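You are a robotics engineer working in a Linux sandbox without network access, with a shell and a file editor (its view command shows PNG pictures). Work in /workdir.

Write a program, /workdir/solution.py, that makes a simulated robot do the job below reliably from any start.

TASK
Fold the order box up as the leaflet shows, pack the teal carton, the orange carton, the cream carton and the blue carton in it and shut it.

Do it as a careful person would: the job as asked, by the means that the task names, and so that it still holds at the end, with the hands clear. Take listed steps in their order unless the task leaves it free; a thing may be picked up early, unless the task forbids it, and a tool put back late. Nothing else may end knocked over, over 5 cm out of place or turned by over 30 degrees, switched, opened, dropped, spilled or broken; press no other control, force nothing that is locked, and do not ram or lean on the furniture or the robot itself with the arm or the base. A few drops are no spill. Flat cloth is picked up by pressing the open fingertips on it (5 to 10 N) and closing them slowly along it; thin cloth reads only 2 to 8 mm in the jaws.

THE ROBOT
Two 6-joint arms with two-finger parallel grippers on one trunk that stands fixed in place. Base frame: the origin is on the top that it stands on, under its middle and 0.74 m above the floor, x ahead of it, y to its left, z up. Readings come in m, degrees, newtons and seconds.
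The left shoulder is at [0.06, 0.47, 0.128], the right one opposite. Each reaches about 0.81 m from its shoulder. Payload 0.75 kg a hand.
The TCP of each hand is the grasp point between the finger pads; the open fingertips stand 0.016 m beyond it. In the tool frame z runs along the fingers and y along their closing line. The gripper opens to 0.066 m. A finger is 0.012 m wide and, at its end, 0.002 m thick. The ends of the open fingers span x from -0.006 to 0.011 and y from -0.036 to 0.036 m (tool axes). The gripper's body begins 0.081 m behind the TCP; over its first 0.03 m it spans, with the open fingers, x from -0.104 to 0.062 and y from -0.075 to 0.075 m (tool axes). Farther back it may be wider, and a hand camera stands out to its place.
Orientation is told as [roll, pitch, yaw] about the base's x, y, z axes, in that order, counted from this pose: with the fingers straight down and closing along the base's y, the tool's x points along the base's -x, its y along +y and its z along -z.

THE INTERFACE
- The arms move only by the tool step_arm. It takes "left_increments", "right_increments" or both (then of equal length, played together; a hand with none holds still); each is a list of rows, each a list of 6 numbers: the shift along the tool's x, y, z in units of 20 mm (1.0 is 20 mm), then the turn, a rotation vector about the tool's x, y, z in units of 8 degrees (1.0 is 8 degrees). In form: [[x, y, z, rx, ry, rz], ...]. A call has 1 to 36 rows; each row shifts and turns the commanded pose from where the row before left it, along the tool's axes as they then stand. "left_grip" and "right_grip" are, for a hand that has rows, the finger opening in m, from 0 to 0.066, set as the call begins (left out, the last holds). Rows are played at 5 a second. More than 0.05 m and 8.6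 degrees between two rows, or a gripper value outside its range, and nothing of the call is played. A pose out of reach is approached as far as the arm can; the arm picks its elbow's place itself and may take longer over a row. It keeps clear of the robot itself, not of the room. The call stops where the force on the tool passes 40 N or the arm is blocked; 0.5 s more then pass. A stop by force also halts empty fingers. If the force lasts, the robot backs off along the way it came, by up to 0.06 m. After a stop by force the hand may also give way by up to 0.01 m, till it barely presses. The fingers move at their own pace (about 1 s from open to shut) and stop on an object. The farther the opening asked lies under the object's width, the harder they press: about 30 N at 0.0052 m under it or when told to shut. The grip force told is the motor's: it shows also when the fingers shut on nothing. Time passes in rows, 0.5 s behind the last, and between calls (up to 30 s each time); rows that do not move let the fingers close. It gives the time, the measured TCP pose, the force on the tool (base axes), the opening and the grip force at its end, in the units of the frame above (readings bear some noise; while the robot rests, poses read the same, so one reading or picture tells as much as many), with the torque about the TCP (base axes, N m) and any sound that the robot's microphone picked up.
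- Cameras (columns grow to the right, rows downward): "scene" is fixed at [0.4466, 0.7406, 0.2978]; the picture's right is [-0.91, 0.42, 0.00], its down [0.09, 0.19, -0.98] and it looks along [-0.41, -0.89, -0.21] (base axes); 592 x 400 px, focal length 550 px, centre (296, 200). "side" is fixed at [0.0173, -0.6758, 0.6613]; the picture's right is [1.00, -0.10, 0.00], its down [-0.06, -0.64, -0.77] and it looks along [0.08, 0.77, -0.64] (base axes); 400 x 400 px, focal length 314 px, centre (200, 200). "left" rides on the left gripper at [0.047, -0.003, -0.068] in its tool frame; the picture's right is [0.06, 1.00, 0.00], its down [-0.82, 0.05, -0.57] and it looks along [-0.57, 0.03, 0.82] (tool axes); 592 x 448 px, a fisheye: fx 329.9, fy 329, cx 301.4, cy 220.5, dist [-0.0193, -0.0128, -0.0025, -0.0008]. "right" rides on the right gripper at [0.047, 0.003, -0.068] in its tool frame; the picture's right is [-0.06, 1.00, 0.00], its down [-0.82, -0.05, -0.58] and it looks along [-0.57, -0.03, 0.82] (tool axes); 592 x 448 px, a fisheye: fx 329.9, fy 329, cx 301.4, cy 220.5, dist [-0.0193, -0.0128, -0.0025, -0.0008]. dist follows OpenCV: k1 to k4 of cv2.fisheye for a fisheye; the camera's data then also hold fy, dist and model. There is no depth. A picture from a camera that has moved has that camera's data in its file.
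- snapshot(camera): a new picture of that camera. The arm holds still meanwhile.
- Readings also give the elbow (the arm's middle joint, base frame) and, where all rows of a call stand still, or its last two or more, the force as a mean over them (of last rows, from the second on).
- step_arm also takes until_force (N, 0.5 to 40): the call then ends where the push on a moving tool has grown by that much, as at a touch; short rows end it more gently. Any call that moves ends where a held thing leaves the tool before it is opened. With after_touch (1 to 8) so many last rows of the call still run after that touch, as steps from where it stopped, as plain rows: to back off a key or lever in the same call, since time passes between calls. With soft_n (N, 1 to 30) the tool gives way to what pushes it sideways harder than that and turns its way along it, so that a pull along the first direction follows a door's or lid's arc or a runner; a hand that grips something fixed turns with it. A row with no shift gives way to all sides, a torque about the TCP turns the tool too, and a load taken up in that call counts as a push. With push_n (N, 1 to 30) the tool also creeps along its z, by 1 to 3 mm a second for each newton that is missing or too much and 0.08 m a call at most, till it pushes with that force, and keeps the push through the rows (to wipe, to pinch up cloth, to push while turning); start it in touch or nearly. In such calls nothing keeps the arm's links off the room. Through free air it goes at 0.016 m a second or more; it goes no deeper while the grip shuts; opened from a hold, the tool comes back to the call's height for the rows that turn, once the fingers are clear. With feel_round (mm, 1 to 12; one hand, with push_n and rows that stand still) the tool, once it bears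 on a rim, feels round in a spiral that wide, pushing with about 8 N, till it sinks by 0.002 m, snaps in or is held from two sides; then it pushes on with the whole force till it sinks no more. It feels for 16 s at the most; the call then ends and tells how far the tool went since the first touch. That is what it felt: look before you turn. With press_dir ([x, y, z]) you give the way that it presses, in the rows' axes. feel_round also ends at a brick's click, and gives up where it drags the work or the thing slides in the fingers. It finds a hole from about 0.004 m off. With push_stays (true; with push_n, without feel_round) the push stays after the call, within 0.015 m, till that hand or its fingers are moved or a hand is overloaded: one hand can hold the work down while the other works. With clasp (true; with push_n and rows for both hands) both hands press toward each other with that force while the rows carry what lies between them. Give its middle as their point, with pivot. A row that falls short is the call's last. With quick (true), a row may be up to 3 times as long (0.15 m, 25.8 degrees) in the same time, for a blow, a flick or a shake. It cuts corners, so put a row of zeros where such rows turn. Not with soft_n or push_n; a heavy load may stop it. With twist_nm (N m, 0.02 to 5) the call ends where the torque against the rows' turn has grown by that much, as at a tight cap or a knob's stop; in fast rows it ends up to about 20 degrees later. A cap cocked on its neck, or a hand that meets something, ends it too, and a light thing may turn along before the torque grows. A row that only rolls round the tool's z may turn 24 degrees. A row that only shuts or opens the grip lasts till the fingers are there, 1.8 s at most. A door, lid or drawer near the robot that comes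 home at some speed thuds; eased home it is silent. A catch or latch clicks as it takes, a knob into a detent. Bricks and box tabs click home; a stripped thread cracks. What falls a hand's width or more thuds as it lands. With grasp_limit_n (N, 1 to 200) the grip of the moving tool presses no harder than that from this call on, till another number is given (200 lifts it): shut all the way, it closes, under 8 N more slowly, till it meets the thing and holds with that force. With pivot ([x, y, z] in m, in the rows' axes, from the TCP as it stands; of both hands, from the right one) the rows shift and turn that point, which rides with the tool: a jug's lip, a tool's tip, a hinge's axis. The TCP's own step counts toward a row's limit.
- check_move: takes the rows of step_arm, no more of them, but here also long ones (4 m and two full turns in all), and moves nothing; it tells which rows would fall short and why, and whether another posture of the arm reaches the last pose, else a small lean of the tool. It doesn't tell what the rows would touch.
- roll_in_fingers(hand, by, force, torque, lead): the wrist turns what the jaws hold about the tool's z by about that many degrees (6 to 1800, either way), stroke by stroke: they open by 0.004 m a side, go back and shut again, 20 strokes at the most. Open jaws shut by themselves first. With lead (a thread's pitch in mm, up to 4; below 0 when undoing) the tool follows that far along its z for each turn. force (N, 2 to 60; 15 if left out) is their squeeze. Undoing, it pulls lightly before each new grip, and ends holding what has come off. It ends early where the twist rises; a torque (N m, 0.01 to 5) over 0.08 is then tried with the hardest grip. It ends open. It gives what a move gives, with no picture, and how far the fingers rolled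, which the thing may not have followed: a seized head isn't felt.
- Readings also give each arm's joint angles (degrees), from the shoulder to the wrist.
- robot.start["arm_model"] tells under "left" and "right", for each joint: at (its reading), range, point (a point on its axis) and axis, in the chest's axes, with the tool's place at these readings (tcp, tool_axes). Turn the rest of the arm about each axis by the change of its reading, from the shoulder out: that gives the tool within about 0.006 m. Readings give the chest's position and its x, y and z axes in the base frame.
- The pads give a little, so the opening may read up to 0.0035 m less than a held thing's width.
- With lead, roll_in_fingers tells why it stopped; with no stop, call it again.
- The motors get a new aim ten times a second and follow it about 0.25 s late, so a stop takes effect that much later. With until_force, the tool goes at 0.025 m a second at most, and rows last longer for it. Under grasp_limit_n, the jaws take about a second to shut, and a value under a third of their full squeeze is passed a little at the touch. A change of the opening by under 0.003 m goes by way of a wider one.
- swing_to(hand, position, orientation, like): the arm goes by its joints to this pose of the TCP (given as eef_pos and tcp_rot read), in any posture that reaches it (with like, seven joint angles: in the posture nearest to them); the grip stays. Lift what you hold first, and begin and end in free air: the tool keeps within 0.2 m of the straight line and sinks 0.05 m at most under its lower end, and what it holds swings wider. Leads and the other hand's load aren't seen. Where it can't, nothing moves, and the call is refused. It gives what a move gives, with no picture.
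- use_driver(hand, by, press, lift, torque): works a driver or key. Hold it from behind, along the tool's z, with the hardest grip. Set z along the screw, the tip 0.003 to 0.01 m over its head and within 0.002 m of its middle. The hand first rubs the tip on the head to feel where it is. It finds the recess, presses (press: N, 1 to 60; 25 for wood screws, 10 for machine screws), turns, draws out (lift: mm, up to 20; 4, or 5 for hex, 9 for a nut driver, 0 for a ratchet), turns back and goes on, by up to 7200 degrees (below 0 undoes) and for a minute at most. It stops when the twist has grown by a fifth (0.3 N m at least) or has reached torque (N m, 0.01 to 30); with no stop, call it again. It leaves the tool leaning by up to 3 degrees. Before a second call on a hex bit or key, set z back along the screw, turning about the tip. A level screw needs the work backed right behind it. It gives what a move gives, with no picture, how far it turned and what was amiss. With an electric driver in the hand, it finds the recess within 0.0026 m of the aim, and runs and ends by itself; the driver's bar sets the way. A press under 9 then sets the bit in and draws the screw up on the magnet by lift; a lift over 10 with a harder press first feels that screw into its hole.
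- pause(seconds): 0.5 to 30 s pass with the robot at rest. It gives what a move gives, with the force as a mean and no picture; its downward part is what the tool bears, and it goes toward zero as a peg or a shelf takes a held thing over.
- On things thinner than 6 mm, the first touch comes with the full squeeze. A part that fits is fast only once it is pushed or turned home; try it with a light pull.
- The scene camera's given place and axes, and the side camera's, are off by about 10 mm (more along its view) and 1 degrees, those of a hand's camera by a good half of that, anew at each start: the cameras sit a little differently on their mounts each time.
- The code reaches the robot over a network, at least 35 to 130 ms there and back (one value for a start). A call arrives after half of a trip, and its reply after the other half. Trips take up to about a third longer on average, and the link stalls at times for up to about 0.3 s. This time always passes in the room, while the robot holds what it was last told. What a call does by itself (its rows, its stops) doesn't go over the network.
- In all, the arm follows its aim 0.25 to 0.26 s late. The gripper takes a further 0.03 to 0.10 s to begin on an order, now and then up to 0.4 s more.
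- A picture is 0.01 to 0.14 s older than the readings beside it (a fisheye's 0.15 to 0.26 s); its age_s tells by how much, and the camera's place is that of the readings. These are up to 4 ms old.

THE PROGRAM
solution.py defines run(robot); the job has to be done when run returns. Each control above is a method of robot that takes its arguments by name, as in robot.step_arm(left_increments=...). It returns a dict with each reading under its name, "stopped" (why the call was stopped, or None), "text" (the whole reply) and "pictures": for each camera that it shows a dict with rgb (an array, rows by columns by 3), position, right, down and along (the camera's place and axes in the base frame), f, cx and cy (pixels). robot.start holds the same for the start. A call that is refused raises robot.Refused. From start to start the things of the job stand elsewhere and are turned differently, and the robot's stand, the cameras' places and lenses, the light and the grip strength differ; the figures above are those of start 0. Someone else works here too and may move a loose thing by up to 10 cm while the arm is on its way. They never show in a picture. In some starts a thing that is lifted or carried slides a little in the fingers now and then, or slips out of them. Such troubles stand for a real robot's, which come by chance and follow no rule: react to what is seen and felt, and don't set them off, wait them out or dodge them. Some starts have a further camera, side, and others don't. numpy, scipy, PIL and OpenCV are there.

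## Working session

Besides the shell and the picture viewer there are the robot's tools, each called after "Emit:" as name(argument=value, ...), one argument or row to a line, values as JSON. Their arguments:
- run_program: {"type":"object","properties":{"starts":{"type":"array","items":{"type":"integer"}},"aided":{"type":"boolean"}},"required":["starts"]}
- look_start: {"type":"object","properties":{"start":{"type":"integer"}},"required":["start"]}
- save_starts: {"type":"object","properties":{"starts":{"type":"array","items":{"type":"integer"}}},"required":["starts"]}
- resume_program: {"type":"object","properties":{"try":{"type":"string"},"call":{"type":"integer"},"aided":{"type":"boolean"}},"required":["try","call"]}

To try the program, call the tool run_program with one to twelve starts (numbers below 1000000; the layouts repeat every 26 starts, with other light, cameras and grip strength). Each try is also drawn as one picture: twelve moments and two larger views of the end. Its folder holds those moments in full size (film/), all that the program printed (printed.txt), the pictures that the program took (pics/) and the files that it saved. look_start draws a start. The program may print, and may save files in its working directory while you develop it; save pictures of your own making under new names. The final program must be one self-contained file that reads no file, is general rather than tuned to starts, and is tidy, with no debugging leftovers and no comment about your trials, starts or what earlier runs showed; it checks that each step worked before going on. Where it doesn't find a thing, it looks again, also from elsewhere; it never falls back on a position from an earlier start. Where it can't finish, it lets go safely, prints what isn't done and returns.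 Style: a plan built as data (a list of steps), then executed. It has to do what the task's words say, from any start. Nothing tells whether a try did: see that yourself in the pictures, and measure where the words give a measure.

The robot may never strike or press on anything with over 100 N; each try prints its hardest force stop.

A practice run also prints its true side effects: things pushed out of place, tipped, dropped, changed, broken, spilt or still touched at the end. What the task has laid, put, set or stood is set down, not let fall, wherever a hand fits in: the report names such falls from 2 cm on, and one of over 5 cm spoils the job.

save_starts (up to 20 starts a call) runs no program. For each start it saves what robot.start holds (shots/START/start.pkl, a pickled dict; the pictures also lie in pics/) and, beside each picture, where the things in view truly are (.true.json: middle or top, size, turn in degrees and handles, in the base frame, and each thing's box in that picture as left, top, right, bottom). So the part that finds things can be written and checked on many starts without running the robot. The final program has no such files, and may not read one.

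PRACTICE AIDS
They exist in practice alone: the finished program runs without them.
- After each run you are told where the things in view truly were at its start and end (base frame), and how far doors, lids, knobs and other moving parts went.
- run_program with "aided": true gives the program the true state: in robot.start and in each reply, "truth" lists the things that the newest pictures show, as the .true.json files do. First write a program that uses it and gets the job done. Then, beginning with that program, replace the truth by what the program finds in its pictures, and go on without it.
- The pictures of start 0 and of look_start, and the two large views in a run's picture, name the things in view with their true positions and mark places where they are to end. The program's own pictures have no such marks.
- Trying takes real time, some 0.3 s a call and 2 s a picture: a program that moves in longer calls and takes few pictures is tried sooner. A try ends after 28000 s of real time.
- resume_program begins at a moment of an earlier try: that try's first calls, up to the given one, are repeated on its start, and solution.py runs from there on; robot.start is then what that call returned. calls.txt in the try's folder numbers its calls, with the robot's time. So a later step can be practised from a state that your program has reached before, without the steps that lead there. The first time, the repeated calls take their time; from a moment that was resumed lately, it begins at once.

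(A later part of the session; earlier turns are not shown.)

```bash
cd /workdir; cat dev/p6_ways.py; cat dev/devlib.py
```

```text
# ---------------------------------------------------------------- ways to place the hands (box frame)

HOVER = 0.065
LID_MIDDLE = 0.19
FRONT_LENGTH, FLAP_LENGTH = 0.101, 0.0398
PRISE_WIDTH, SCOOP_WIDTH = 0.06, 0.055
EVERYTHING = set(PANELS)


def crease_frame(name):
    """Origin on the table under the middle of a crease of the flat blank; x points across it toward the parent panel."""
    _, point, axis, _ = PANELS[name]
    inward = np.cross(axis, UP)
    return Pose(point * [1, 1, 0] + [0, LID_MIDDLE * ("wing" in name), 0], np.c_[inward, np.cross(UP, inward), UP])


def rear_finger(x, z, lean, spin, width, push=(0, 0), skew=0.0):
    """Hand pose in a crease frame that has the tip of the rear finger at x, z; for a width below 0, of the front finger."""
    R = hand_rot(skew, lean, spin)
    return Pose(np.array([x, 0, z]) + R[:, 1] * np.sign(spin) * width / 2, R, (push[0], 0, push[1]))


def on_arc(angle, radius, behind):
    """x and z of a point behind a panel that stands at an angle."""
    c, s = np.cos(np.radians(angle)), np.sin(np.radians(angle))
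    return -radius * c - behind * s, CARD / 2 + radius * s - behind * c


def arc_force(angle, along, across):
    c, s = np.cos(np.radians(angle)), np.sin(np.radians(angle))
    return along * c + across * s, -along * s + across * c


def astride(name, place, heading, spin, angles):
    """Hand pose with a panel between the fingertips, which lie at a place of the flat sheet and point along a heading on it."""
    z, y = rot_z(heading)[:, 0], UP * np.sign(spin)
    return panel_poses(angles)[name] @ Pose([*place, CARD / 2], np.c_[np.cross(y, z), y, z])


def with_hover(poses, height=HOVER):
    return [poses[0].shifted(UP * height)] + poses


def parking_place(arm):
    return Pose([0.27, arm.shoulder[1] * 0.85, 0.2], hand_rot(0))


def presses(places, states, touched, motions=(), leans=(15, 30, 42), hover=HOVER):
    """Shut fingers that press on a flat part at one of these places; with motions, they take it along."""
    turns = [(heading, lean, spin) for heading in range(0, 360, 30) for lean in (0, *leans) for spin in (0, 90, -90, 180)
             if lean or not spin]
    reaches = []
    for number, (u, v) in enumerate(places):
        for heading, lean, spin in turns:
            pose = Pose([u, v, CARD], hand_rot(heading, lean, spin))
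            poses = with_hover([pose], hover) + [motion @ pose for motion in motions]
            reaches.append(Reach(poses, 0.0, 0.002 * number + (lean / 42) ** 2 * 0.006))
    return reaches, states[:1] + states, touched


def clamps(angles, states, touched, motions=()):
    """Fingers that grip a wall from above: the rolled front wall, or else a side. With motions, they take it along."""
    if angles["top"] + angles["inner"] > 160:
        grips = [("front", (u, -0.095), 90, 0.0035) for u in (0, 0.04, -0.04, 0.07, -0.07)]
    else:
        grips = [(name, (su * 0.123, v), 90 + 90 * su, 0) for v in (0, 0.035, -0.035)
                 for name, su in (("left side", -1), ("right side", 1)) if angles[name] > 50]
    reaches = []
    for number, (name, place, heading, inward) in enumerate(grips):
        for tilt, spin in itertools.product((0, 15, -15, 30, -30, 42, -42), (1, -1)):
            pose = astride(name, place, heading + tilt, spin, angles).shifted([0, inward, 0])
            poses = with_hover([pose], 0.045) + [motion @ pose for motion in motions]
            reaches.append(Reach(poses, 0.03, 0.0005 * number + (tilt / 42) ** 2 * 0.004, squeeze=14 if inward else 200))
    return reaches, states[:1] + states, touched


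def moving_task(angles, motions):
    """One hand takes the box along by a wall; as long as it has none, both press on it."""
    if angles["left side"] > 50:
        return Task(angles, clamps(angles, [{}], EVERYTHING, motions))
    return Task(angles, *(presses(places, [{}], EVERYTHING, motions, (15, 30))
                          for places in ([(0, -0.03), (0.05, -0.03), (-0.05, -0.03)], [(0, 0.22), (0.05, 0.2), (-0.05, 0.2)])))


def prising(frame, spin, x, z, push=(0, 0)):
    """Hand pose with the rear fingertip at x, z; the front one stays just clear of the card till the hand has tilted over."""
    return frame @ rear_finger(x, z, 8.5 - min(20, 52 * z / PRISE_WIDTH), spin, PRISE_WIDTH, push)


def edge_height(name, angles):
    """How high a panel's free edge stands over the table."""
    _, point, axis, outline = PANELS[name]
    farthest = outline[(outline @ np.cross(UP, axis)[:2]).argmax()]
    return (panel_poses(angles)[name] @ [*farthest, 0])[2]


def carrying(frame, length, top):
    """Ways for the rear finger to get under a panel and carry it over: their poses, cost and style."""
    for spin, lean, skew in itertools.product((90, -90), (40, 32), (0, 12, -12, 25, -25, 35, -35)):
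        poses = [frame @ rear_finger(*on_arc(angle, radius, 0), lean, spin, SCOOP_WIDTH, skew=skew)
                 for angle, radius in ((0, length + 0.012), (top / 2, length - 0.01), (top, length - 0.01))]
        yield poses, abs(skew) / 5000 + (40 - lean) / 4000, dict(frame=frame, length=length, spin=spin, lean=lean, skew=skew)


def side_task(angles, name, top, **_):
    """A finger prises a side up by its edge, gets under it and carries it over."""
    frame, ears = crease_frame(name), [child for child in PANELS if PANELS[child][0] == name]
    reaches = [Reach(with_hover([prising(frame, style["spin"], *place) for place in ((-WALL, 0), (0.006 - WALL, 0.022))] + poses),
                     SCOOP_WIDTH, cost, **style) for poses, cost, style in carrying(frame, WALL, top)]
    states = [{name: angle} for angle in (0, 0, 30, 10, top / 2)] + [{name: top, **dict.fromkeys(ears, -45)}]
    places = [(frame @ [x, y, 0])[:2] for x, y in ((0.08, 0), (0.11, 0), (0.06, 0), (0.09, 0.025), (0.09, -0.025))]
    return Task(angles, (reaches, states, {name, "floor", *ears}), presses(places, states[::5], {"floor", "back"}),
                borne=[frame.p[:2], *places[3:]], push=frame.R[:, 0])


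def flap_task(angles, name, top, **_):
    """A finger gets under a flap of the raised lid and carries it over, while the other hand has the lid down on the table."""
    frame = crease_frame(name)
    if name == "flap":
        offsets, spots = (0.05, -0.05), ((0.046, 0), (0.046, 0.012), (0.046, -0.012))
    else:
        offsets, spots = (0,), ((0.08, 0), (0.065, 0.025), (0.065, -0.025), (0.1, 0))
    reaches = [Reach(with_hover(poses), SCOOP_WIDTH, cost, **style)
               for y in offsets for poses, cost, style in carrying(frame @ Pose([0, y, 0]), FLAP_LENGTH, top) if abs(style["skew"]) < 30]
    states = [{"floor": angles["back"], name: angle} for angle in (0, 0, top / 2, top)]
    places = [(frame @ [x, y, 0])[:2] for x, y in spots]
    return Task(angles, (reaches, states, {name, "lid"}), presses(places, states[::3], {"lid", name}, hover=0.08),
                borne=[(0.08, 0.24), (-0.08, 0.24)])


def ear_task(angles, name, top):
    """Fingers astride an ear turn it about its crease."""
    side, (su, sv) = PANELS[name][0], np.sign(PANELS[name][3][0])
    states = [{}, {name: 0}] + [{name: angle, side: 88} for angle in np.linspace(0, top, 5)[1:]]
    reaches = []
    for spin, tilt in itertools.product((1, -1), (0, 15, -15, 28)):
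        grip = dict(name=name, place=(su * 0.129, sv * 0.104), heading=90 + 90 * su + su * sv * tilt, spin=spin)
        poses = with_hover([astride(**grip, angles={**angles, **state}) for state in states[1:]], 0.04)
        reaches.append(Reach(poses, 0.02, abs(tilt) / 4000, grip=grip))
    places = [(-0.05 * su, 0), (0, -0.04 * sv), (0, 0.17)]
    return Task(angles, (reaches, states, {name, side}), presses(places, states[::5], {"floor", "lid"}), borne=places)


def roll_state(front, bend):
    """The inner wall's crease takes most of a bend till that wall meets the ears."""
    top = np.interp(bend, [0, 50, 145, 180], [0, 12, 20, 90])
    return {"front": front, "top": top, "inner": bend - top}


def inner_wall_fork(spin, front, bend):
    pose = astride("inner", (0, -0.136), 90, spin, roll_state(front, bend))
    return pose.shifted(0.004 * pose.R[:, 0])


def bend_task(angles):
    """Fingers prise the inner wall up, take it between them, bend it over and lift the front wall by it."""
    reaches, frame = [], crease_frame("front")
    for spin, bend in itertools.product((90, -90), (120, 113)):
        poses = [prising(frame, spin, -FRONT_LENGTH, 0), prising(frame, spin, 0.006 - FRONT_LENGTH, 0.034),
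                 frame @ rear_finger(-FRONT_LENGTH - 0.012, 0, 40, spin, SCOOP_WIDTH)]
        poses += [inner_wall_fork(spin, *state) for state in ((5, 45), (0, bend), (60, 52))]
        reaches.append(Reach(with_hover(poses), 0.04, (120 - bend) / 1500,
                             frame=frame, length=FRONT_LENGTH, spin=spin, lean=40, skew=0, bend=bend))
    states = [roll_state(*state) for state in ((0, 0), (0, 0), (20, 0), (8, 0), (5, 45), (0, 118), (60, 52))]
    places = [(0, 0.035), (0.03, 0.035), (-0.03, 0.035), (0.05, 0.025), (-0.05, 0.025)]
    return Task(angles, (reaches, states, {"front", "top", "inner", "floor"}), presses(places, states[::6], {"floor"}),
                borne=[frame.p[:2]], push=frame.R[:, 0])


# While the rear finger stands behind the raised front wall, the other one rolls the inner wall over the ears.
# Height of the rear fingertip, the hand's lean and its opening.
ROLL = [(0.045, 56, 0.057), (0.044, 56, 0.047), (0.04, 42, 0.045), (0.035, 28, 0.043), (0.031, 17, 0.037), (0.028, 9, 0.029),
        (0.023, 3, 0.021), (0.017, 0, 0.013)]


def lifting_front(u, spin, angle, radius, behind, newtons=0):
    lean = np.interp(angle, [45, 90], [45, ROLL[0][1]])
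    return (crease_frame("front") @ rear_finger(*on_arc(angle, radius, behind), lean, spin, OPEN, arc_force(angle, 0, newtons))).shifted([u, 0, 0])


def rolling(u, spin, height, lean, width):
    push = min(lean / 8, 5), -np.interp(lean, [0, 3, 9], [6, 4, 0])
    return (crease_frame("front") @ rear_finger(-0.0035, height, lean, spin, width, push)).shifted([u, 0, 0])


def roll_task(angles):
    """Fingers push the front wall up and roll the inner wall over the ears; the other hand then presses on its top."""
    reaches = []
    for u, spin in itertools.product((0, 0.03, -0.03), (90, -90)):
        poses = [lifting_front(u, spin, *stage) for stage in ((25, 0.064, 0.006), (25, 0.04, 0.006), (90, 0.044, 0.002))]
        reaches.append(Reach(with_hover(poses + [rolling(u, spin, *ROLL[i]) for i in (4, -1)]), 0.055, abs(u) / 20, u=u, spin=spin))
    states = [roll_state(*state) for state in ((25, 70), (25, 70), (25, 70), (90, 70), (90, 120), (90, 175))]
    tops = [Reach(with_hover([Pose([side * u, -0.066, 0.0545], hand_rot(90 + 90 * side + skew, lean, spin))], 0.03), 0.0,
                  (lean + abs(skew) / 2) / 8000)
            for side, u, skew, lean, spin in itertools.product((1, -1), (0.06, 0.078), (0, 25, -25, 45, -45), (0, 15, 28, 40), (90, -90))]
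    return Task(angles, (reaches, states, {"front", "top", "inner", "floor"}),
                presses([(u, v) for v in (0.003, 0.016) for u in (0, 0.035, -0.035)], states[::3], {"floor"}),
                (tops, states[-1:] * 2, EVERYTHING, -1))


def tipping(angle):
    """The motion of the box when it tips over its back crease."""
    return panel_poses({"floor": angle})["floor"]


def tipping_task(angles, top):
    """One hand holds the back wall down; the other one tips the box by its front wall, so that the back crease gives."""
    states = [{"floor": angle, "back": angle} for angle in (0, top / 2, top)]
    return Task(angles, clamps(angles, states, EVERYTHING, [tipping(top / 2), tipping(top)]),
                presses([(0, 0.088), (0.015, 0.088), (-0.015, 0.088)], states[::2], {"floor", "back", "lid"}), borne=[(0, 0.15)])


def gripping(carton, heading, lean, spin):
    """Hand pose across a carton, which is given by the middle of its underside, with x along its length."""
    return carton @ Pose([0, 0, 0.009], hand_rot(heading, lean, spin))


GRIPS = list(itertools.product((0, 180), (0, 12, 24), (0, 180)))


def packing_task(angles, hands, **_):
    """The hand on the tray's side reaches all places in the box."""
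    reaches = [Reach(with_hover([gripping(place, *grip) for place in PLACES.values()], 0.07), 0.034, grip[1] / 4000)
               for grip in GRIPS]
    return Task(angles, (reaches, [{}] * 5, EVERYTHING), hands=hands, fetching=True)


def carton_task(angles, carton, place):
    """A hand takes a carton from where it lies to its place in the box."""
    reaches = []
    for (heading, lean, spin), turned in itertools.product(GRIPS, (0, 180)):
        taking, setting = gripping(carton, heading + turned, lean, spin), gripping(place, heading, lean, spin)
        poses = [taking.shifted(UP * 0.07), taking.shifted(UP * 0.03), setting.shifted(UP * 0.07), setting]
        reaches.append(Reach(poses, 0.034, lean / 4000, grip=(heading + turned, lean, spin)))
    return Task(angles, (reaches, [{}] * 4, EVERYTHING))


def touching(angles, name, v, R):
    """Hand pose with the shut fingertips against the outside of a panel, on the box's middle line."""
    panel = panel_poses(angles)[name]
    return Pose(panel @ [0, v, -np.abs(panel.R[:, 2] @ R[:, :2]) @ [0.0052, 0.002]], R)


def lid_push(back, lid, lean, spin, skew):
    """Hand pose with the tip of the rear finger on the outside of the lid."""
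    frame = crease_frame("back")
    x, _, z = frame.inv() @ (panel_poses({"back": back, "lid": lid})["lid"] @ [0, 0.237, -0.002])
    return frame @ rear_finger(x, z, lean, spin, SCOOP_WIDTH, skew=skew)


RAISING = [(4, 0), (45, 0), (90, 0), (90, 25)]  # angles of the back wall and the lid


def raising_task(angles):
    """A finger gets under the sloping lid and pushes it past upright, so that its crease gives too."""
    reaches = []
    for spin, skew, lean in itertools.product((90, -90), (0, 20, -20, 35, -35), (40, 32)):
        poses = [lid_push(*stage, lean, spin, skew) for stage in RAISING]
        reaches.append(Reach([poses[0].shifted(-0.075 * poses[0].R[:, 2])] + poses, SCOOP_WIDTH,
                             abs(skew) / 8000 + (40 - lean) / 4000, style=(lean, spin, skew)))
    states = [{}] * 2 + [{"back": back, "lid": lid} for back, lid in RAISING[1:]]
    places = [(u, v) for u in (0, 0.04, -0.04) for v in (-0.027, -0.021)]
    return Task(angles, (reaches, states, {"lid", "flap"}), presses(places, states[1:], {"floor"}, leans=(14, 19, 24)))


CLOSING = [(30, 0), (60, 0), (90, 0), (90, 40), (90, 64), (90, 78)]  # angles of the back wall and the lid
# Place (v, z) of the fingers whose flank stands against the front wall at first and then turns the flap in, and its overhang.
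STOPPING = (-0.0745, 0.035, -22)
TUCKING = [(-0.108, 0.066, 16), (-0.09, 0.065, 15), (-0.071, 0.06, 6), (-0.0585, 0.056, 3)]
TAPER = {0: 23, 180: 23, 90: 12, -90: 19}  # of the shut fingers' flank that faces the box, by the hand's spin


def closing(back, lid, first, last, spin, skew):
    """Hand pose with the shut fingertips on the lid; the hand rises from a first lean to a last one as the lid comes over."""
    v, lean = np.interp(back + lid, [60, 130], [0.222, 0.21]), np.interp(back + lid, [60, 165], [first, last])
    return touching({"back": back, "lid": lid}, "lid", v, hand_rot(skew - 90, lean, spin))


def tucking(v, z, overhang, tilt, spin, newtons=0):
    R = rot_x(max(TAPER[spin] - overhang, 5)) @ hand_rot(0, tilt, spin)
    return Pose([0, v - np.abs(R[1, :2]) @ [0.0052, 0.002], z], R, (0, newtons, 0))


def shut_task(angles):
    """Shut fingers push the lid over, while the other hand stands against the front wall and then tucks the flap in."""
    reaches, stops = [], []
    for style in itertools.product((50, 40), (25, 40), (0, 90, -90), (0, 20, -20, 40, -40)):
        poses = [closing(*stage, *style) for stage in CLOSING]
        reaches.append(Reach(with_hover([poses[0].shifted([0, 0.025, 0])] + poses, 0.04), 0.0,
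                             abs(style[3]) / 8000 + (50 - style[0]) / 5000, style=style))
    states = [{}] * 3 + [{"back": back, "lid": lid} for back, lid in CLOSING[1:]]
    for style in itertools.product((0, 18, -18, 32, -32), (0, 180, 90, -90)):
        poses = [tucking(*stage, *style) for stage in (STOPPING, TUCKING[1], TUCKING[-1])]
        stops.append(Reach([poses[0].shifted([0, -0.025, 0.05])] + poses, 0.0, abs(style[0]) / 6000 + 0.003 * (style[1] == -90), style=style))
    return Task(angles, (reaches, states, {"lid", "flap"}),
                (stops, [states[2], states[5], states[6], {**states[6], "flap": 105}], {"front", "top", "inner", "flap", "lid"}, -2))
import glob,pickle,time,sys,os
for _f in sorted(glob.glob('/workdir/dev/p[0-9]*_*.py')): exec(compile(open(_f).read(),_f,'exec'))
np.set_printoptions(precision=2,suppress=True,linewidth=200)
class Spy:
    """wraps robot: counts calls, keeps truth"""
    def __init__(s,robot,n=0):
        s.robot=robot;s.start=robot.start;s.Refused=robot.Refused;s.n=n;s.truth={};s.take(robot.start);s.last=robot.start
    def take(s,r):
        s.fresh=set()
        for t in r.get('truth') or []: n=t['name'].replace('order box ','');s.truth[n]=t;s.fresh.add(n)
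    def __getattr__(s,name):
        def f(**k):
            r=getattr(s.robot,name)(**k);s.n+=1
            if name!='check_move': s.take(r)
            if name not in('snapshot','check_move'): s.last=r
            x=[l for l in r['text'].split('\n') if not l.startswith(('left_','right_','t:','chest','left joints','right joints','stops so far','taken'))]
            if x and name!='check_move': print('  !!',s.n,x)
            return r
        return f
    def box(s):
        t=s.truth['order box'];return on_table(t['centre'][0],t['centre'][1],t['yaw'])
    def ang(s):
        t=s.truth.get('order box')
        if not t: return ''
        return f"box {t['centre']} {t['yaw']} t{t['tilt']} "+' '.join(''.join(w[0] for w in n.split())+f"={t['now']:.0f}"+('' if n in s.fresh else '?') for n,t in s.truth.items() if abs(t.get('now',0))>.7)
def report(rig,tag,box=None,arms=None):
    o=[]
    for a in arms or rig.arms.values():
        B=(box or Pose([0,0,0])).inv()
        o.append(f"{a.name[0]} at{np.round((B@a.tip.p)*1e3).astype(int)} e{np.round(B.R@(a.tip.p-a.goal.p)*1e3,1)} F{np.round(B.R@a.force).astype(int)} w{a.width*1e3:.1f} g{a.squeeze:.1f}")
    print(rig.robot.n,tag,' | '.join(o),rig.robot.ang())
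def dump(rig,extra=None):
    pickle.dump(({n:a.__dict__ for n,a in rig.arms.items()},extra,rig.robot.truth),open(f'state{rig.robot.n}.pkl','wb'));print('STATE',rig.robot.n)
def load(robot,run,n):
    d,extra,truth=pickle.load(open(glob.glob(f'/workdir/runs/{run}*/state{n}.pkl')[0],'rb'))
    rig=Rig.__new__(Rig);rig.robot=Spy(robot,n);rig.robot.truth={**truth,**rig.robot.truth};rig.arms={};rig.clicks=0
    for k,v in d.items(): a=Arm.__new__(Arm);a.__dict__.update(v);rig.arms[k]=a
    return rig,extra

def room_for(layout,tray=None,leaf=None):
    if layout=='B': t=Pose([.12,-.23,0],rot_z(-90));leaf=Pose([leaf or .46,0,0],rot_y(30));table=(-.07,1)
    else: t=Pose([.135,.195,0],rot_z(90));leaf=Pose([leaf or -.19,0,0],rot_z(180)@rot_y(30));table=(-1,.30)
    if tray: t=on_table(*tray['centre'][:2],tray['yaw'])
    return Room([(t,np.array([-.087,-.102,0]),np.array([.087,.102,.024])),(leaf,np.array([0,-.4,0]),np.array([.2,.4,.33]))],table)
def true_angles(R):
    o={}
    for n,t in R.truth.items():
        k={'front wall':'front','wall top':'top','inner wall':'inner','back wall':'back','lid flap':'flap'}.get(n,n.replace('lid ',''))
        if k in PANELS and 'now' in t and n in R.fresh: o[k]=t['now']
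    return o
class Dev(Job):
    pics=True;off=None;step='';tag={}
    def views(s,arms):
        R=s.rig.robot;pic=s.rig.picture;K=[]
        def picture(c): p=pic(c);K.append((p,R.n,dict(R.truth),R.fresh));return p
        s.rig.picture=picture
        try: V=Job.views(s,arms)
        finally: del s.rig.picture
        for a,(p,n,T,fresh) in zip(arms,K):
            pickle.dump(dict(pic=p,arm=dict(a.__dict__),other=dict(s.other(a).__dict__),box=s.box,angles=dict(s.angles),cartons=dict(s.cartons),truth=T,fresh=fresh,off=s.off,step=s.step,group=K[0][1],**s.tag),open(f'v{n}.pkl','wb'))
        if len(K)>1: R.fresh=K[0][3]|K[1][3]
        return V
    def take_over(s,fit,match):
        Job.take_over(s,fit,match);R=s.rig.robot
        if not R.truth or not s.off: return
        e=(s.off@R.box()).inv()@s.box;T=true_angles(R)
        print(f"   see{R.n} {s.tag.get('kind')} sh{match.share:.2f} am{match.amount:.0f} e({e.p[0]*1e3:.1f},{e.p[1]*1e3:.1f},{e.yaw:.1f})",*(f'{k}:{s.angles[k]:.0f}/{t:.0f}' for k,t in T.items() if not(k in('top','inner') and s.angles['top']==90) and abs(s.angles[k]-t)>(2.5 if k in s.tag.get('loose',()) else 6)))
    def glance(s,arm,loose=()):
        s.tag=dict(kind='glance',loose=list(loose));Job.glance(s,arm,loose)
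    def look(s,arms,loose=(),wanted=None):
        s.tag=dict(kind='look',loose=list(loose),wanted=wanted,call=s.rig.robot.n);Job.look(s,arms,loose,wanted)
    def find_room(s,views):
        R=s.rig.robot;T=R.truth;s.tag={}
        if T: s.off=s.box@R.box().inv();print('   off',s.off.p*1e3,s.off.yaw)
        Job.find_room(s,views)
        if T: print('   tray e',((s.off@on_table(*T['picking tray']['centre'][:2],T['picking tray']['yaw'])).inv()@s.room.tray).p*1e3)
    def do(s,step,chart):
        s.step=step.words
        try: Job.do(s,step,chart)
        finally: s.save()
    def find_carton(s,name,arm=None):
        s.tag=dict(kind='carton',carton=name,expected=s.cartons.get(name));p=Job.find_carton(s,name,arm);t=s.rig.robot.truth.get(name+' carton')
        if t:
            e=(s.off@Pose(np.subtract(t['centre'],[0,0,CARTONS[name][2]/2]),rot_z(t['yaw']))).inv()@p
            print('   carton',name,t['centre'],t['yaw'],t['tilt'],'e',e.p*1e3,round(wrap(e.yaw,180)),'in box',s.box.inv()@p.p*1e3,round(wrap(p.yaw-s.box.yaw)))
        return p
    def choose(s,task,box=None):
        def d(x): p=x.poses[1];return f'{x.arm.name[0]} c{x.cost*1e3:.0f} {np.round(p.p*1e3).astype(int)} z{np.round(p.R[:,2],1)} x{np.round(p.R[:,0],1)} q5 {np.degrees(np.abs(x.q[:,4]).min()):.0f}'
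        r=Job.choose(s,task,box)
        if box in(None,s.box): print(f'   use room {r[0].room*1e3:.0f}',' || '.join(d(x) for x in r if x))
        return r
    def go(s,plan,charts):
        for step,chart in zip(plan,charts): s.do(step,chart)
    def save(s): dump(s.rig,{k:v for k,v in s.__dict__.items() if k not in('rig','arms','room','holder','kept')}|dict(roomspec=(s.room.blocks,s.room.table)))
    def say(s,tag): print('##',s.rig.robot.n,f"t={s.rig.robot.last['t']:.0f} cpu={time.process_time():.0f}",tag,s.rig.robot.ang(),flush=True)
def resume(robot,run,n,cls=None):
    rig,extra=load(robot,run,n);j=(cls or Dev).__new__(cls or Dev);j.rig=rig;j.arms=list(rig.arms.values())
    for a in j.arms: a.shoulder=a.chain(np.zeros(6))[2][1];a.load=np.zeros((0,3))
    j.holder=None;j.cartons={};j.kept={}
    if isinstance(extra,dict):
        j.__dict__.update(extra)
        if 'roomspec' in extra: j.room=Room(*extra['roomspec'])
    else: j.box=extra;j.off=extra@rig.robot.box().inv();j.angles=dict.fromkeys(PANELS,0.)
    return j
def cached_charts(j,key,plan):
    import hashlib
    h=hashlib.md5(''.join(open(f).read() for f in sorted(glob.glob('/workdir/dev/p[56]_*.py'))).encode()+repr([(s.task.__name__,s.settings.get('top'),s.settings.get('place'),s.result) for s in plan]).encode()).hexdigest()[:8]
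    f=f'/workdir/tmp/charts_{key}_{h}.pkl'
    if os.path.exists(f): return pickle.load(open(f,'rb'))
    c=make_charts(plan,dict.fromkeys(PANELS,0.),j.arms,j.room)
    try: pickle.dump(c,open(f,'wb'))
    except OSError: pass
    return c

LOG=[]
_take=Rig.take
def _logged(rig,reply):
    r=_take(rig,reply)
    if isinstance(rig.robot,Spy):
        LOG.append((rig.robot.n,{n:dict(q=a.q.copy(),qc=a.q_command.copy(),way=a.way.copy(),F=a.force,M=reply[n+'_moment'],w=a.width,g=a.squeeze,push=a.goal.push,e=a.tip.p-a.goal.p) for n,a in rig.arms.items()}))
        if len(LOG)%10==0: pickle.dump(LOG,open('log.pkl','wb'))
    return r
Rig.take=_logged

def dev_run(robot,cls=None,stop=None):
    j=(cls or Dev)(Spy(robot))
    try:
        j.survey();j.say('survey');j.save()
        for a in j.arms: print('  ',np.degrees(a.errors[:6]),a.errors[6:9]*1e3,np.degrees(a.errors[9:12]),a.errors[24:]*1e3)
        if stop==0: return
        plan=make_plan(j.packer);charts=make_charts(plan,dict(j.angles),j.arms,j.room)
        itinerary(j,plan,charts)
        j.go(plan[:stop],charts)
    except Trouble as e: print('GAVE UP',e)
    finally: pickle.dump(LOG,open('log.pkl','wb'))
    j.clear_hands();j.rig.pause(5);j.views(j.arms);j.say('END');print(' '*2500+'.')
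def itinerary(j,plan,charts):
    box=j.box;o=[]
    for st,c in zip(plan,charts):
        cell=cell_of(box)
        if c.there[cell]>c.total[cell]:
            r=c.route(box);box=r[-1];o.append(f'\n   ->({box.p[0]*100:.0f},{box.p[1]*100:.0f},{box.yaw:.0f})n{len(r)} toll{max(c.toll[cell_of(b)] for b in r):.0f}/{c.toll[cell]:.0f}')
        o.append(''.join(w[0] for w in st.words.replace('the ','').split())+f':{c.task.room_at(j.arms,box,j.room)*1e3:.0f}')
    print(f'total {charts[0].total[cell_of(j.box)]:.0f}',*o)
def go_on(robot,run,n,first,last=None,cls=None):
    j=resume(robot,run,n,cls);plan=make_plan(j.packer);charts=cached_charts(j,run,plan)
    itinerary(j,plan[first:],charts[first:])
    try: j.go(plan[first:last],charts[first:last])
    except Trouble as e: print('GAVE UP',e)
    finally: pickle.dump(LOG,open('log.pkl','wb'))
    return j
```

```bash
cd /workdir; cat dev/roll.sh dev/cut.sh dev/sum.py; ls runs | tail -20; dev/roll.sh 059_start37 | cut -c1-230 | head -90
```

```text
#!/bin/bash
grep -E '^[0-9]+ (fork|bent|lifted|under|up|roll|home|wiggle|landed|press|limit|open) |## .*(roll|bend)|heard' /workdir/runs/$1/printed.txt | python3 -c "
import sys,re
for l in sys.stdin:
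    g=lambda k:(re.search(r' '+k+r'=(-?\d+)',l) or [0,'0'])[1]
    tag=' '.join(l.split()[:2]) if l[0]!='#' else l[:8]
    if 'heard' in l: print(l.strip());continue
    m=[x for x in re.findall(r'([lr]) at\[([^]]*)\] e\[([^]]*)\] F\[([^]]*)\] w(\S+) g(\S+)',l) if float(x[4])>.7]
    s=''
    if m: x=m[0];e=x[2].split();F=x[3].split();s=f'e{float(e[1]):.0f},{float(e[2]):.0f} F{F[1]},{F[2]} w{float(x[4]):.0f} g{float(x[5]):.0f}'
    r=re.search(r'roll \(\S+ (\d+)',l)
    print(tag+(r[1] if r else ''),s,'|',g('fw'),g('wt'),g('iw'),'| s',g('ls'),g('rs'),'e',g('lfe'),g('rfe'))
"
#!/bin/bash
# cut.sh RUN from to [dropkeys]
awk -v a="$2" -v b="$3" '$0~a{f=1} f{print} f&&$0~b&&n++>0{exit} f{n++}' /workdir/runs/$1/printed.txt | grep -v "^STATE" | sed -E "s/box \[[^]]*\] //; s/ (${4:-rs|ls|lbe|rbe|rfe|lfe})=[-0-9?]+//g; s/ t0//; s/  +/ /g; s/ t=[0-9]+ cpu=[0-9]+//" | cut -c1-${W:-170}
import sys,re,glob
for a in sys.argv[1:]:
  for f in sorted(glob.glob(f'/workdir/runs/{a}*/printed.txt')):
    L=open(f).read().split('\n');print('==',f.split('/')[-2],sum(l.startswith('   shift') for l in L),'shifts',sum(bool(re.match(r'   look [1-9]',l)) for l in L),'relooks',[l for l in L if l.startswith('total')][:1],[l[:30] for l in L if ' END' in l])
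    last=None
    for l in L:
        if l.startswith('## '):
            w=re.sub(r'## \d+ t=\d+ cpu=\d+ | box \[.*','',l)
            if w==last: print('   again:',w,l[:8])
            last=w
        elif re.match(r'^[a-zG][a-zA-Z ]+(:| UP)',l) and not l.startswith('total') or 'Error' in l or 'no room' in l or '!! the' in l or 'skipped' in l or 'force' in l and '!!' in l: print('  ',l[:150])
        elif (m:=re.match(r'   see\d+ \w+ sh(\S+) am\S+ e\((\S+),(\S+),(\S+)\)',l)) and (max(abs(float(m[2])),abs(float(m[3])))>6 or abs(float(m[4]))>2 or float(m[1])<1.4): print('  ',l[:120])
        elif re.match(r'   look [2-9]',l): print('  ',l)
057_start2
057_start4
057_start6
057_start7
058_start0
058_start13
058_start2
058_start7
059_start26
059_start27
059_start29
059_start30
059_start31
059_start32
059_start34
059_start35
059_start36
059_start37
059_start38
059_start44
198 fork e1,2 F5,2 w2 g30 | 8 5 37 | s 89 88 e 88 86
200 bent e-4,-4 F-8,14 w2 g30 | 0 6 113 | s 89 88 e 88 86
202 lifted e1,-1 F-13,-4 w2 g30 | 65 4 43 | s 89 87 e 88 87
## 208 t  | 30 4 56 | s 89 87 e 88 87
217 under e-2,-0 F-5,3 w66 g0 | 30 4 56 | s 89 87 e 88 87
218 up e-0,-2 F-4,3 w66 g0 | 90 4 56 | s 89 87 e 90 90
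219 roll56 e2,0 F-2,5 w57 g1 | 90 4 56 | s 89 87 e 90 90
220 roll56 e2,2 F-1,4 w47 g1 | 90 4 56 | s 89 87 e 90 90
221 roll42 e-2,-0 F-6,-2 w52 g20 | 72 -1 88 | s 89 87 e 90 88
222 roll28 e-6,1 F-14,5 w45 g14 | 66 2 107 | s 89 87 e 90 87
223 roll17 e-5,5 F-12,5 w42 g28 | 68 0 119 | s 90 89 e 90 88
224 roll9 e2,11 F-11,9 w42 g27 | 74 0 120 | s 92 91 e 97 95
## 239 t  | 47 5 68 | s 92 90 e 90 87
249 under e-1,-1 F-4,2 w66 g0 | 47 5 68 | s 92 90 e 90 87
250 up e0,-2 F-7,6 w66 g1 | 90 5 68 | s 92 90 e 90 90
251 roll56 e2,-1 F-2,3 w57 g1 | 90 5 68 | s 92 90 e 90 90
252 roll56 e2,0 F-3,4 w48 g1 | 90 5 68 | s 92 90 e 90 90
253 roll42 e2,-0 F-4,-6 w46 g1 | 90 5 68 | s 92 90 e 90 90
254 roll28 e-7,-2 F-12,6 w45 g11 | 69 4 107 | s 92 90 e 90 88
255 roll17 e-4,1 F-11,9 w41 g21 | 72 0 120 | s 92 91 e 90 94
256 roll9 e1,5 F-12,6 w41 g29 | 75 0 122 | s 92 92 e 94 97
## 271 t  | 51 5 70 | s 92 90 e 90 87
292 under e-0,-2 F-1,4 w66 g0 | 51 5 70 | s 92 90 e 90 87
293 up e-1,-2 F-8,6 w66 g0 | 90 5 70 | s 92 90 e 90 90
294 roll56 e1,-1 F-5,4 w57 g1 | 90 5 70 | s 92 90 e 90 90
295 roll56 e1,-0 F-4,5 w47 g0 | 90 5 70 | s 92 90 e 90 90
296 roll42 e1,-2 F-6,-5 w45 g1 | 90 5 71 | s 92 90 e 90 90
297 roll28 e1,2 F-8,3 w44 g1 | 90 7 87 | s 92 90 e 90 90
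298 roll17 e1,3 F-7,2 w37 g1 | 90 10 105 | s 92 90 e 90 90
299 roll9 e0,3 F-4,5 w27 g4 | 90 11 125 | s 92 90 e 90 90
301 roll3 e0,7 F-2,5 w19 g6 | 90 11 139 | s 92 90 e 90 90
302 roll0 e3,16 F-7,14 w16 g17 | 91 22 136 | s 92 90 e 90 90
303 home e1,21 F-6,25 w13 g30 | 91 33 132 | s 92 90 e 90 90
304 wiggle e-0,11 F-6,5 w10 g25 | 91 46 127 | s 92 91 e 90 90
312 landed e-1,9 F-2,5 w9 g14 | 91 57 122 | s 92 91 e 90 90
313 press e-1,10 F-2,13 w8 g16 | 90 63 117 | s 92 91 e 90 90
314 limit e-1,10 F-1,12 w9 g10 | 90 68 112 | s 92 91 e 90 90
315 limit e-1,9 F-2,12 w9 g6 | 90 70 110 | s 92 91 e 90 90
316 press e-1,9 F-1,11 w9 g7 | 90 71 109 | s 92 91 e 90 90
317 open e1,8 F-1,-6 w55 g0 | 90 73 106 | s 92 91 e 90 90
## 328 t  | 52 40 79 | s 92 90 e 89 88
349 under e-1,-2 F-3,2 w66 g0 | 52 40 79 | s 92 90 e 89 87
350 up e-3,-2 F-7,4 w66 g0 | 90 40 79 | s 92 90 e 90 90
351 roll56 e-1,-1 F-4,5 w57 g1 | 90 40 79 | s 92 90 e 90 90
352 roll56 e-0,0 F-4,5 w48 g0 | 90 40 79 | s 92 90 e 90 90
353 roll42 e-0,1 F-6,-4 w45 g1 | 90 40 79 | s 92 90 e 90 90
354 roll28 e-1,1 F-9,2 w43 g0 | 90 40 79 | s 92 90 e 90 90
355 roll17 e-2,1 F-10,2 w35 g1 | 88 41 81 | s 92 90 e 90 90
356 roll9 e-3,1 F-7,4 w27 g2 | 85 46 96 | s 92 90 e 90 89
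357 roll3 e-2,-1 F-8,2 w19 g1 | 89 53 109 | s 92 90 e 90 90
358 roll0 e-1,-6 F-4,2 w16 g1 | 90 57 116 | s 92 90 e 90 90
## 374 t  | 52 32 79 | s 92 90 e 90 87
395 under e-1,-1 F-4,2 w66 g0 | 52 32 79 | s 92 90 e 90 87
396 up e-1,-2 F-6,4 w66 g0 | 90 32 79 | s 92 89 e 90 90
397 roll56 e1,-0 F-2,3 w57 g1 | 90 32 79 | s 92 89 e 90 90
398 roll56 e1,1 F-2,6 w48 g1 | 90 32 79 | s 92 89 e 90 90
399 roll42 e1,-0 F-5,-6 w46 g1 | 90 32 79 | s 92 89 e 90 90
400 roll28 e0,3 F-7,2 w43 g1 | 89 32 79 | s 92 89 e 90 90
401 roll17 e-1,2 F-8,1 w37 g0 | 87 38 79 | s 92 89 e 90 89
402 roll9 e-2,2 F-8,2 w27 g3 | 85 46 96 | s 92 89 e 90 89
404 roll3 e-1,6 F-7,-2 w19 g3 | 88 50 109 | s 92 89 e 90 90
406 roll0 e0,5 F-6,4 w12 g4 | 90 55 118 | s 92 89 e 90 90
407 home e-1,5 F-1,4 w8 g18 | 91 59 121 | s 92 89 e 90 90
415 landed e1,10 F0,-4 w8 g18 | 90 60 120 | s 92 89 e 90 90
416 press e-1,5 F-1,3 w8 g18 | 90 61 119 | s 92 89 e 90 90
417 limit e-1,5 F-1,4 w8 g18 | 90 62 118 | s 92 89 e 90 90
418 limit e-1,5 F0,3 w8 g19 | 90 63 117 | s 92 89 e 90 90
419 press e-2,4 F-1,3 w8 g18 | 90 65 115 | s 92 89 e 90 90
420 open e1,7 F1,-5 w55 g0 | 90 71 79 | s 92 89 e 90 90
## 432 t  | 52 40 79 | s 92 89 e 90 87
```

```bash
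cd /workdir; W=210 dev/cut.sh 059_start37 '^## 208' '^## 432' | grep -vE '^[0-9]+ (under|up|roll \(0.04[0-5])' | head -90
```

```text
## 208 bend the front wall up 11.0 fw=30 wt=4 iw=56
 use room 20 r c2 [ 30 -109 46] z[ 0. 0.7 -0.7] x[-1. -0. -0.] q5 46 || l c11 [-35 16 3] z[-0. -0.3 -1. ] x[ 1. -0. -0.] q5 46 || l c6 [-78 -66 54] z[ 0.3 -0.3 -0.9] x[-0.7 -0.7 -0. ] q5 54
 see211 glance sh2.11 am39 e(0.9,1.5,0.1) top:-7/4 inner:66/56
 see216 glance sh2.15 am50 e(2.8,3.9,0.3) top:-7/4 inner:66/56
221 roll (0.04, 42, 0.045) r at[ 31 -61 55] e[ 1.5 -2.5 -0.2] F[ 0 -6 -2] w51.6 g20.2 13.0 fw=72 wt=-1 iw=88
222 roll (0.035, 28, 0.043) r at[ 32 -63 46] e[ 2.4 -6.5 0.9] F[-11 -14 5] w44.9 g14.0 13.0 fw=66 wt=2 iw=107
223 roll (0.031, 17, 0.037) r at[ 32 -62 41] e[ 2. -4.8 4.9] F[ -9 -12 5] w42.0 g27.5 13.0 fw=68 iw=119
224 roll (0.028, 9, 0.029) r at[ 32 -59 39] e[ 1.6 2.1 10.6] F[-10 -11 9] w41.8 g27.2 13.0 fw=74 iw=120
roll the inner wall into its slots: the fingers have caught the inner wall's edge
 look 0 [114.6 2.07 112.79] True False
 look 1 [204.81 2.12 188.71] True False
 see239 look sh2.12 am189 e(0.7,2.3,0.5) top:-3/5 inner:75/68
## 239 roll the inner wall into its slots 13.0 fw=47? wt=5 iw=68
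 use room 20 r c2 [ 30 -109 46] z[ 0. 0.7 -0.7] x[-1. -0. -0.] q5 48 || l c11 [-35 16 3] z[-0. -0.3 -1. ] x[ 1. -0. -0.] q5 45 || l c6 [-78 -66 54] z[ 0.3 -0.3 -0.9] x[-0.7 -0.7 -0. ] q5 56
 see242 glance sh2.19 am48 e(1.9,0.7,0.2) top:-3/5 inner:76/68
 see248 glance sh2.39 am39 e(2.6,4.1,0.5) top:-3/5 inner:75/68
253 roll (0.04, 42, 0.045) r at[ 28 -56 55] e[-1.8 1.9 -0.5] F[-1 -4 -6] w45.8 g1.1 13.0 fw=90 wt=5 iw=68
254 roll (0.035, 28, 0.043) r at[ 30 -63 43] e[-0.2 -6.8 -2. ] F[ -8 -12 6] w45.2 g10.6 14.0 fw=69 wt=4 iw=107
255 roll (0.031, 17, 0.037) r at[ 29 -61 38] e[-0.6 -3.7 1.2] F[ -9 -11 9] w40.9 g21.2 14.0 fw=72 iw=120
256 roll (0.028, 9, 0.029) r at[ 29 -60 36] e[-0.6 0.8 5.4] F[-13 -12 6] w40.9 g28.9 14.0 fw=75 iw=122
roll the inner wall into its slots: the fingers have caught the inner wall's edge
 look 0 [119.7 2.08 113.89] True False
 look 1 [210.25 2.13 189.17] True False
 see271 look sh2.13 am189 e(0.0,2.5,0.4) top:-4/5 inner:78/70
## 271 roll the inner wall into its slots 14.0 fw=51? wt=5 iw=70
 shift [300. -9.] 14 -> [320. -80.] 10 4
 use room 20 r c0 [-96 0 28] z[-0. 0. -1.] x[0. 1. 0.] q5 61
 see274 glance sh1.96 am49 e(-2.7,1.8,0.6) top:-4/5 inner:78/70
 look 0 [47.02 1.98 49.23] True True
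 see281 look sh1.98 am49 e(-1.9,2.1,0.9) top:-4/5 inner:78/70
 use room 15 r c2 [ 30 -109 46] z[ 0. 0.7 -0.7] x[-1. -0. -0.] q5 52 || l c7 [-35 3 3] z[-0. -0.5 -0.9] x[ 1. -0. -0.] q5 32 || l c8 [-60 -66 54] z[ 0.5 -0.5 -0.8] x[-0.7 -0.7 -0. ] q5 53
 see285 glance sh2.21 am49 e(1.4,1.6,0.7) top:-4/5 inner:79/70
 see291 glance sh2.29 am29 e(3.6,5.1,1.0) top:-4/5 inner:78/70
296 roll (0.04, 42, 0.045) r at[ 29 -57 53] e[-1.2 0.9 -1.7] F[-1 -6 -5] w45.2 g1.3 12.0 fw=90 wt=5 iw=71
297 roll (0.035, 28, 0.043) r at[ 29 -55 48] e[-1.2 0.9 2.4] F[-8 -8 3] w43.5 g0.9 12.0 fw=90 wt=7 iw=87
298 roll (0.031, 17, 0.037) r at[ 30 -56 40] e[0.1 0.8 3.3] F[-9 -7 2] w36.8 g0.9 12.0 fw=90 wt=10 iw=105
299 roll (0.028, 9, 0.029) r at[ 31 -60 33] e[1.2 0.3 2.6] F[-2 -4 5] w27.3 g3.8 12.0 fw=90 wt=11 iw=125
 !! 300 ['stopped in row 2 (right hand): the held thing left the tool; the commanded pose is now the measured one']
301 roll (0.023, 3, 0.021) r at[ 32 -64 31] e[1.7 0.3 7.1] F[-3 -2 5] w19.4 g6.1 12.0 fw=90 wt=11 iw=139
302 roll (0.017, 0, 0.013) r at[ 32 -66 30] e[ 2. 2.8 15.9] F[-10 -7 14] w15.9 g17.1 12.0 fw=91 wt=22 iw=136
303 home l at[-38 1 1] e[-0.3 1.2 -0.5] F[ 1 -7 16] w0.0 g22.6 | r at[ 32 -67 28] e[ 1.8 1. 20.7] F[-7 -6 25] w12.8 g29.8 12.0 fw=91 wt=33 iw=132
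304 wiggle -12 l at[-38 1 1] e[-0.3 1.2 -0.4] F[ 1 -6 16] w0.0 g22.7 | r at[ 32 -68 28] e[ 2. -0.2 10.6] F[-6 -6 5] w9.9 g24.7 12.0 fw=91 wt=46 iw=127
 see311 glance sh1.89 am44 e(3.2,3.5,0.5)
312 landed l at[-61 -66 53] e[-1.1 -0.3 0.2] F[-1 -5 6] w0.0 g22.8 | r at[ 32 -69 26] e[ 1.9 -1. 9.1] F[-2 -2 5] w8.7 g14.0 12.0 fw=91 wt=57 iw=122
313 press l at[-61 -66 51] e[-1. 0. 0.8] F[ 0 5 29] w0.0 g21.9 | r at[ 32 -69 25] e[ 2.1 -1.2 10.2] F[ 0 -2 13] w8.4 g15.6 12.0 fw=90 wt=63 iw=117
314 limit 10 l at[-61 -66 51] e[-1. 0.1 0.5] F[ 0 4 29] w0.0 g22.0 | r at[ 32 -69 25] e[ 2.3 -1.1 9.9] F[ 0 -1 12] w8.7 g9.7 12.0 fw=90 wt=68 iw=112
315 limit 6 l at[-61 -66 51] e[-1. 0.1 0.6] F[ 0 4 29] w0.0 g22.6 | r at[ 32 -69 24] e[ 2.4 -1.2 8.7] F[ 0 -2 12] w9.0 g6.4 12.0 fw=90 wt=70 iw=110
316 press l at[-61 -66 51] e[-1. 0.2 1.4] F[-1 3 33] w0.0 g22.0 | r at[ 32 -69 24] e[ 2.5 -1.2 8.6] F[ 1 -1 11] w9.0 g6.8 12.0 fw=90 wt=71 iw=109
317 open l at[-61 -66 51] e[-1. 0.1 1.3] F[-2 2 33] w0.0 g22.6 | r at[ 31 -67 25] e[1.5 0.6 8.3] F[ 1 -1 -6] w54.8 g0.1 12.0 fw=90 wt=73 iw=106
 look 0 [102.83 2.19 94.33] True False
 look 1 [177.39 2.23 152.84] True False
 see328 look sh2.23 am153 e(1.3,3.0,0.7) top:54/40 inner:68/79
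## 328 roll the inner wall into its slots 12.0 fw=52 wt=40 iw=79
 shift [317. -75.] 12 -> [320. -40.] 10 2
 use room 20 r c0 [-96 0 28] z[-0. 0. -1.] x[0. 1. 0.] q5 61
 see331 glance sh1.97 am46 e(-1.3,1.5,0.7) top:54/40 inner:68/79
 look 0 [45.01 2.02 45.11] True True
 see338 look sh2.02 am45 e(-1.1,2.4,0.4) top:53/40 inner:68/79
 use room 20 r c2 [ 30 -109 46] z[ 0. 0.7 -0.7] x[-1. -0. -0.] q5 50 || l c11 [-35 16 3] z[-0. -0.3 -1. ] x[ 1. -0. -0.] q5 51 || l c8 [-60 -66 54] z[ 0.5 -0.5 -0.8] x[-0.7 -0.7 -0. ] q5 46
 see342 glance sh2.16 am51 e(2.0,3.0,0.2) top:53/40 inner:68/79
 see348 glance sh1.90 am29 e(6.0,7.2,0.5) top:53/40 inner:69/79
353 roll (0.04, 42, 0.045) r at[ 28 -59 56] e[-1.5 -0.4 0.6] F[-1 -6 -4] w45.2 g1.2 11.0 fw=90 wt=40 iw=79
354 roll (0.035, 28, 0.043) r at[ 30 -57 46] e[-0.2 -0.6 1.3] F[-8 -9 2] w43.2 g0.1 11.0 fw=90 wt=40 iw=79
355 roll (0.031, 17, 0.037) r at[ 31 -60 37] e[ 0.6 -2.3 0.7] F[ -9 -10 2] w35.4 g0.8 11.0 fw=88 wt=41 iw=81
356 roll (0.028, 9, 0.029) r at[ 31 -64 31] e[ 1.2 -3.3 0.8] F[-5 -7 4] w27.3 g1.9 11.0 fw=85 wt=46 iw=96
357 roll (0.023, 3, 0.021) r at[ 30 -66 22] e[ 0.5 -1.9 -1.4] F[-8 -8 2] w19.1 g1.4 11.0 fw=89 wt=53 iw=109
358 roll (0.017, 0, 0.013) r at[ 27 -69 11] e[-2.6 -0.8 -5.8] F[-5 -4 2] w16.5 g0.6 11.0 fw=90 wt=57 iw=116
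roll the inner wall into its slots: the inner wall has not come along
 look 0 [110.75 2.31 87.06] True False
 look 1 [194.16 2.24 159.91] True False
 see374 look sh2.24 am160 e(0.6,3.1,0.5) top:44/32 inner:68/79
## 374 roll the inner wall into its slots 11.0 fw=52 wt=32 iw=79
 shift [320. -41.] 11 -> [260. -20.] 20 3
 use room 20 r c0 [-95 0 28] z[-0. 0. -1.] x[0. 1. 0.] q5 64
 see377 glance sh1.93 am47 e(-3.1,2.8,0.5) top:44/32 inner:68/79
 look 0 [43.62 1.98 45.91] True True
 see384 look sh1.98 am46 e(-2.4,1.5,0.9) top:43/32 inner:68/79
 use room 20 r c2 [ 30 -109 46] z[ 0. 0.7 -0.7] x[-1. -0. -0.] q5 52 || l c11 [-35 16 3] z[-0. -0.3 -1. ] x[ 1. -0. -0.] q5 45 || l c8 [-60 -66 54] z[ 0.5 -0.5 -0.8] x[-0.7 -0.7 -0. ] q5 56
 see388 glance sh2.22 am53 e(1.0,2.0,0.8) top:43/32 inner:68/79
 see394 glance sh2.01 am29 e(4.5,5.4,1.1) top:43/32 inner:69/79
399 roll (0.04, 42, 0.045) r at[ 29 -57 55] e[-0.6 1.1 -0.3] F[-3 -5 -6] w45.8 g1.0 21.0 fw=90 wt=32 iw=79
400 roll (0.035, 28, 0.043) r at[ 30 -56 48] e[0.1 0.4 2.8] F[-9 -7 2] w43.2 g0.7 21.0 fw=89 wt=32 iw=79
401 roll (0.031, 17, 0.037) r at[ 31 -58 38] e[ 0.8 -0.8 2. ] F[-8 -8 1] w37.4 g0.4 21.0 fw=87 wt=38 iw=79
402 roll (0.028, 9, 0.029) r at[ 31 -63 32] e[ 0.6 -2.2 1.6] F[-9 -8 2] w27.0 g2.8 21.0 fw=85 wt=46 iw=96
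 !! 403 ['stopped in row 2 (right hand): the held thing left the tool; the commanded pose is now the measured one']
404 roll (0.023, 3, 0.021) r at[ 30 -66 29] e[-0. -1.3 5.9] F[-10 -7 -2] w18.6 g3.0 21.0 fw=88 wt=50 iw=109
 !! 405 ['stopped in row 2 (right hand): the held thing left the tool; the commanded pose is now the measured one']
406 roll (0.017, 0, 0.013) r at[ 32 -68 20] e[1.6 0.4 4.9] F[-7 -6 4] w12.2 g3.6 21.0 fw=90 wt=55 iw=118
407 home l at[-39 13 2] e[-0.3 -0.2 0.1] F[-1 -5 16] w0.0 g22.8 | r at[ 32 -69 20] e[ 1.9 -0.9 4.7] F[-2 -1 4] w8.1 g18.0 22.0 fw=91 wt=59 iw=121
 see414 glance sh1.99 am48 e(0.5,0.3,1.1)
```

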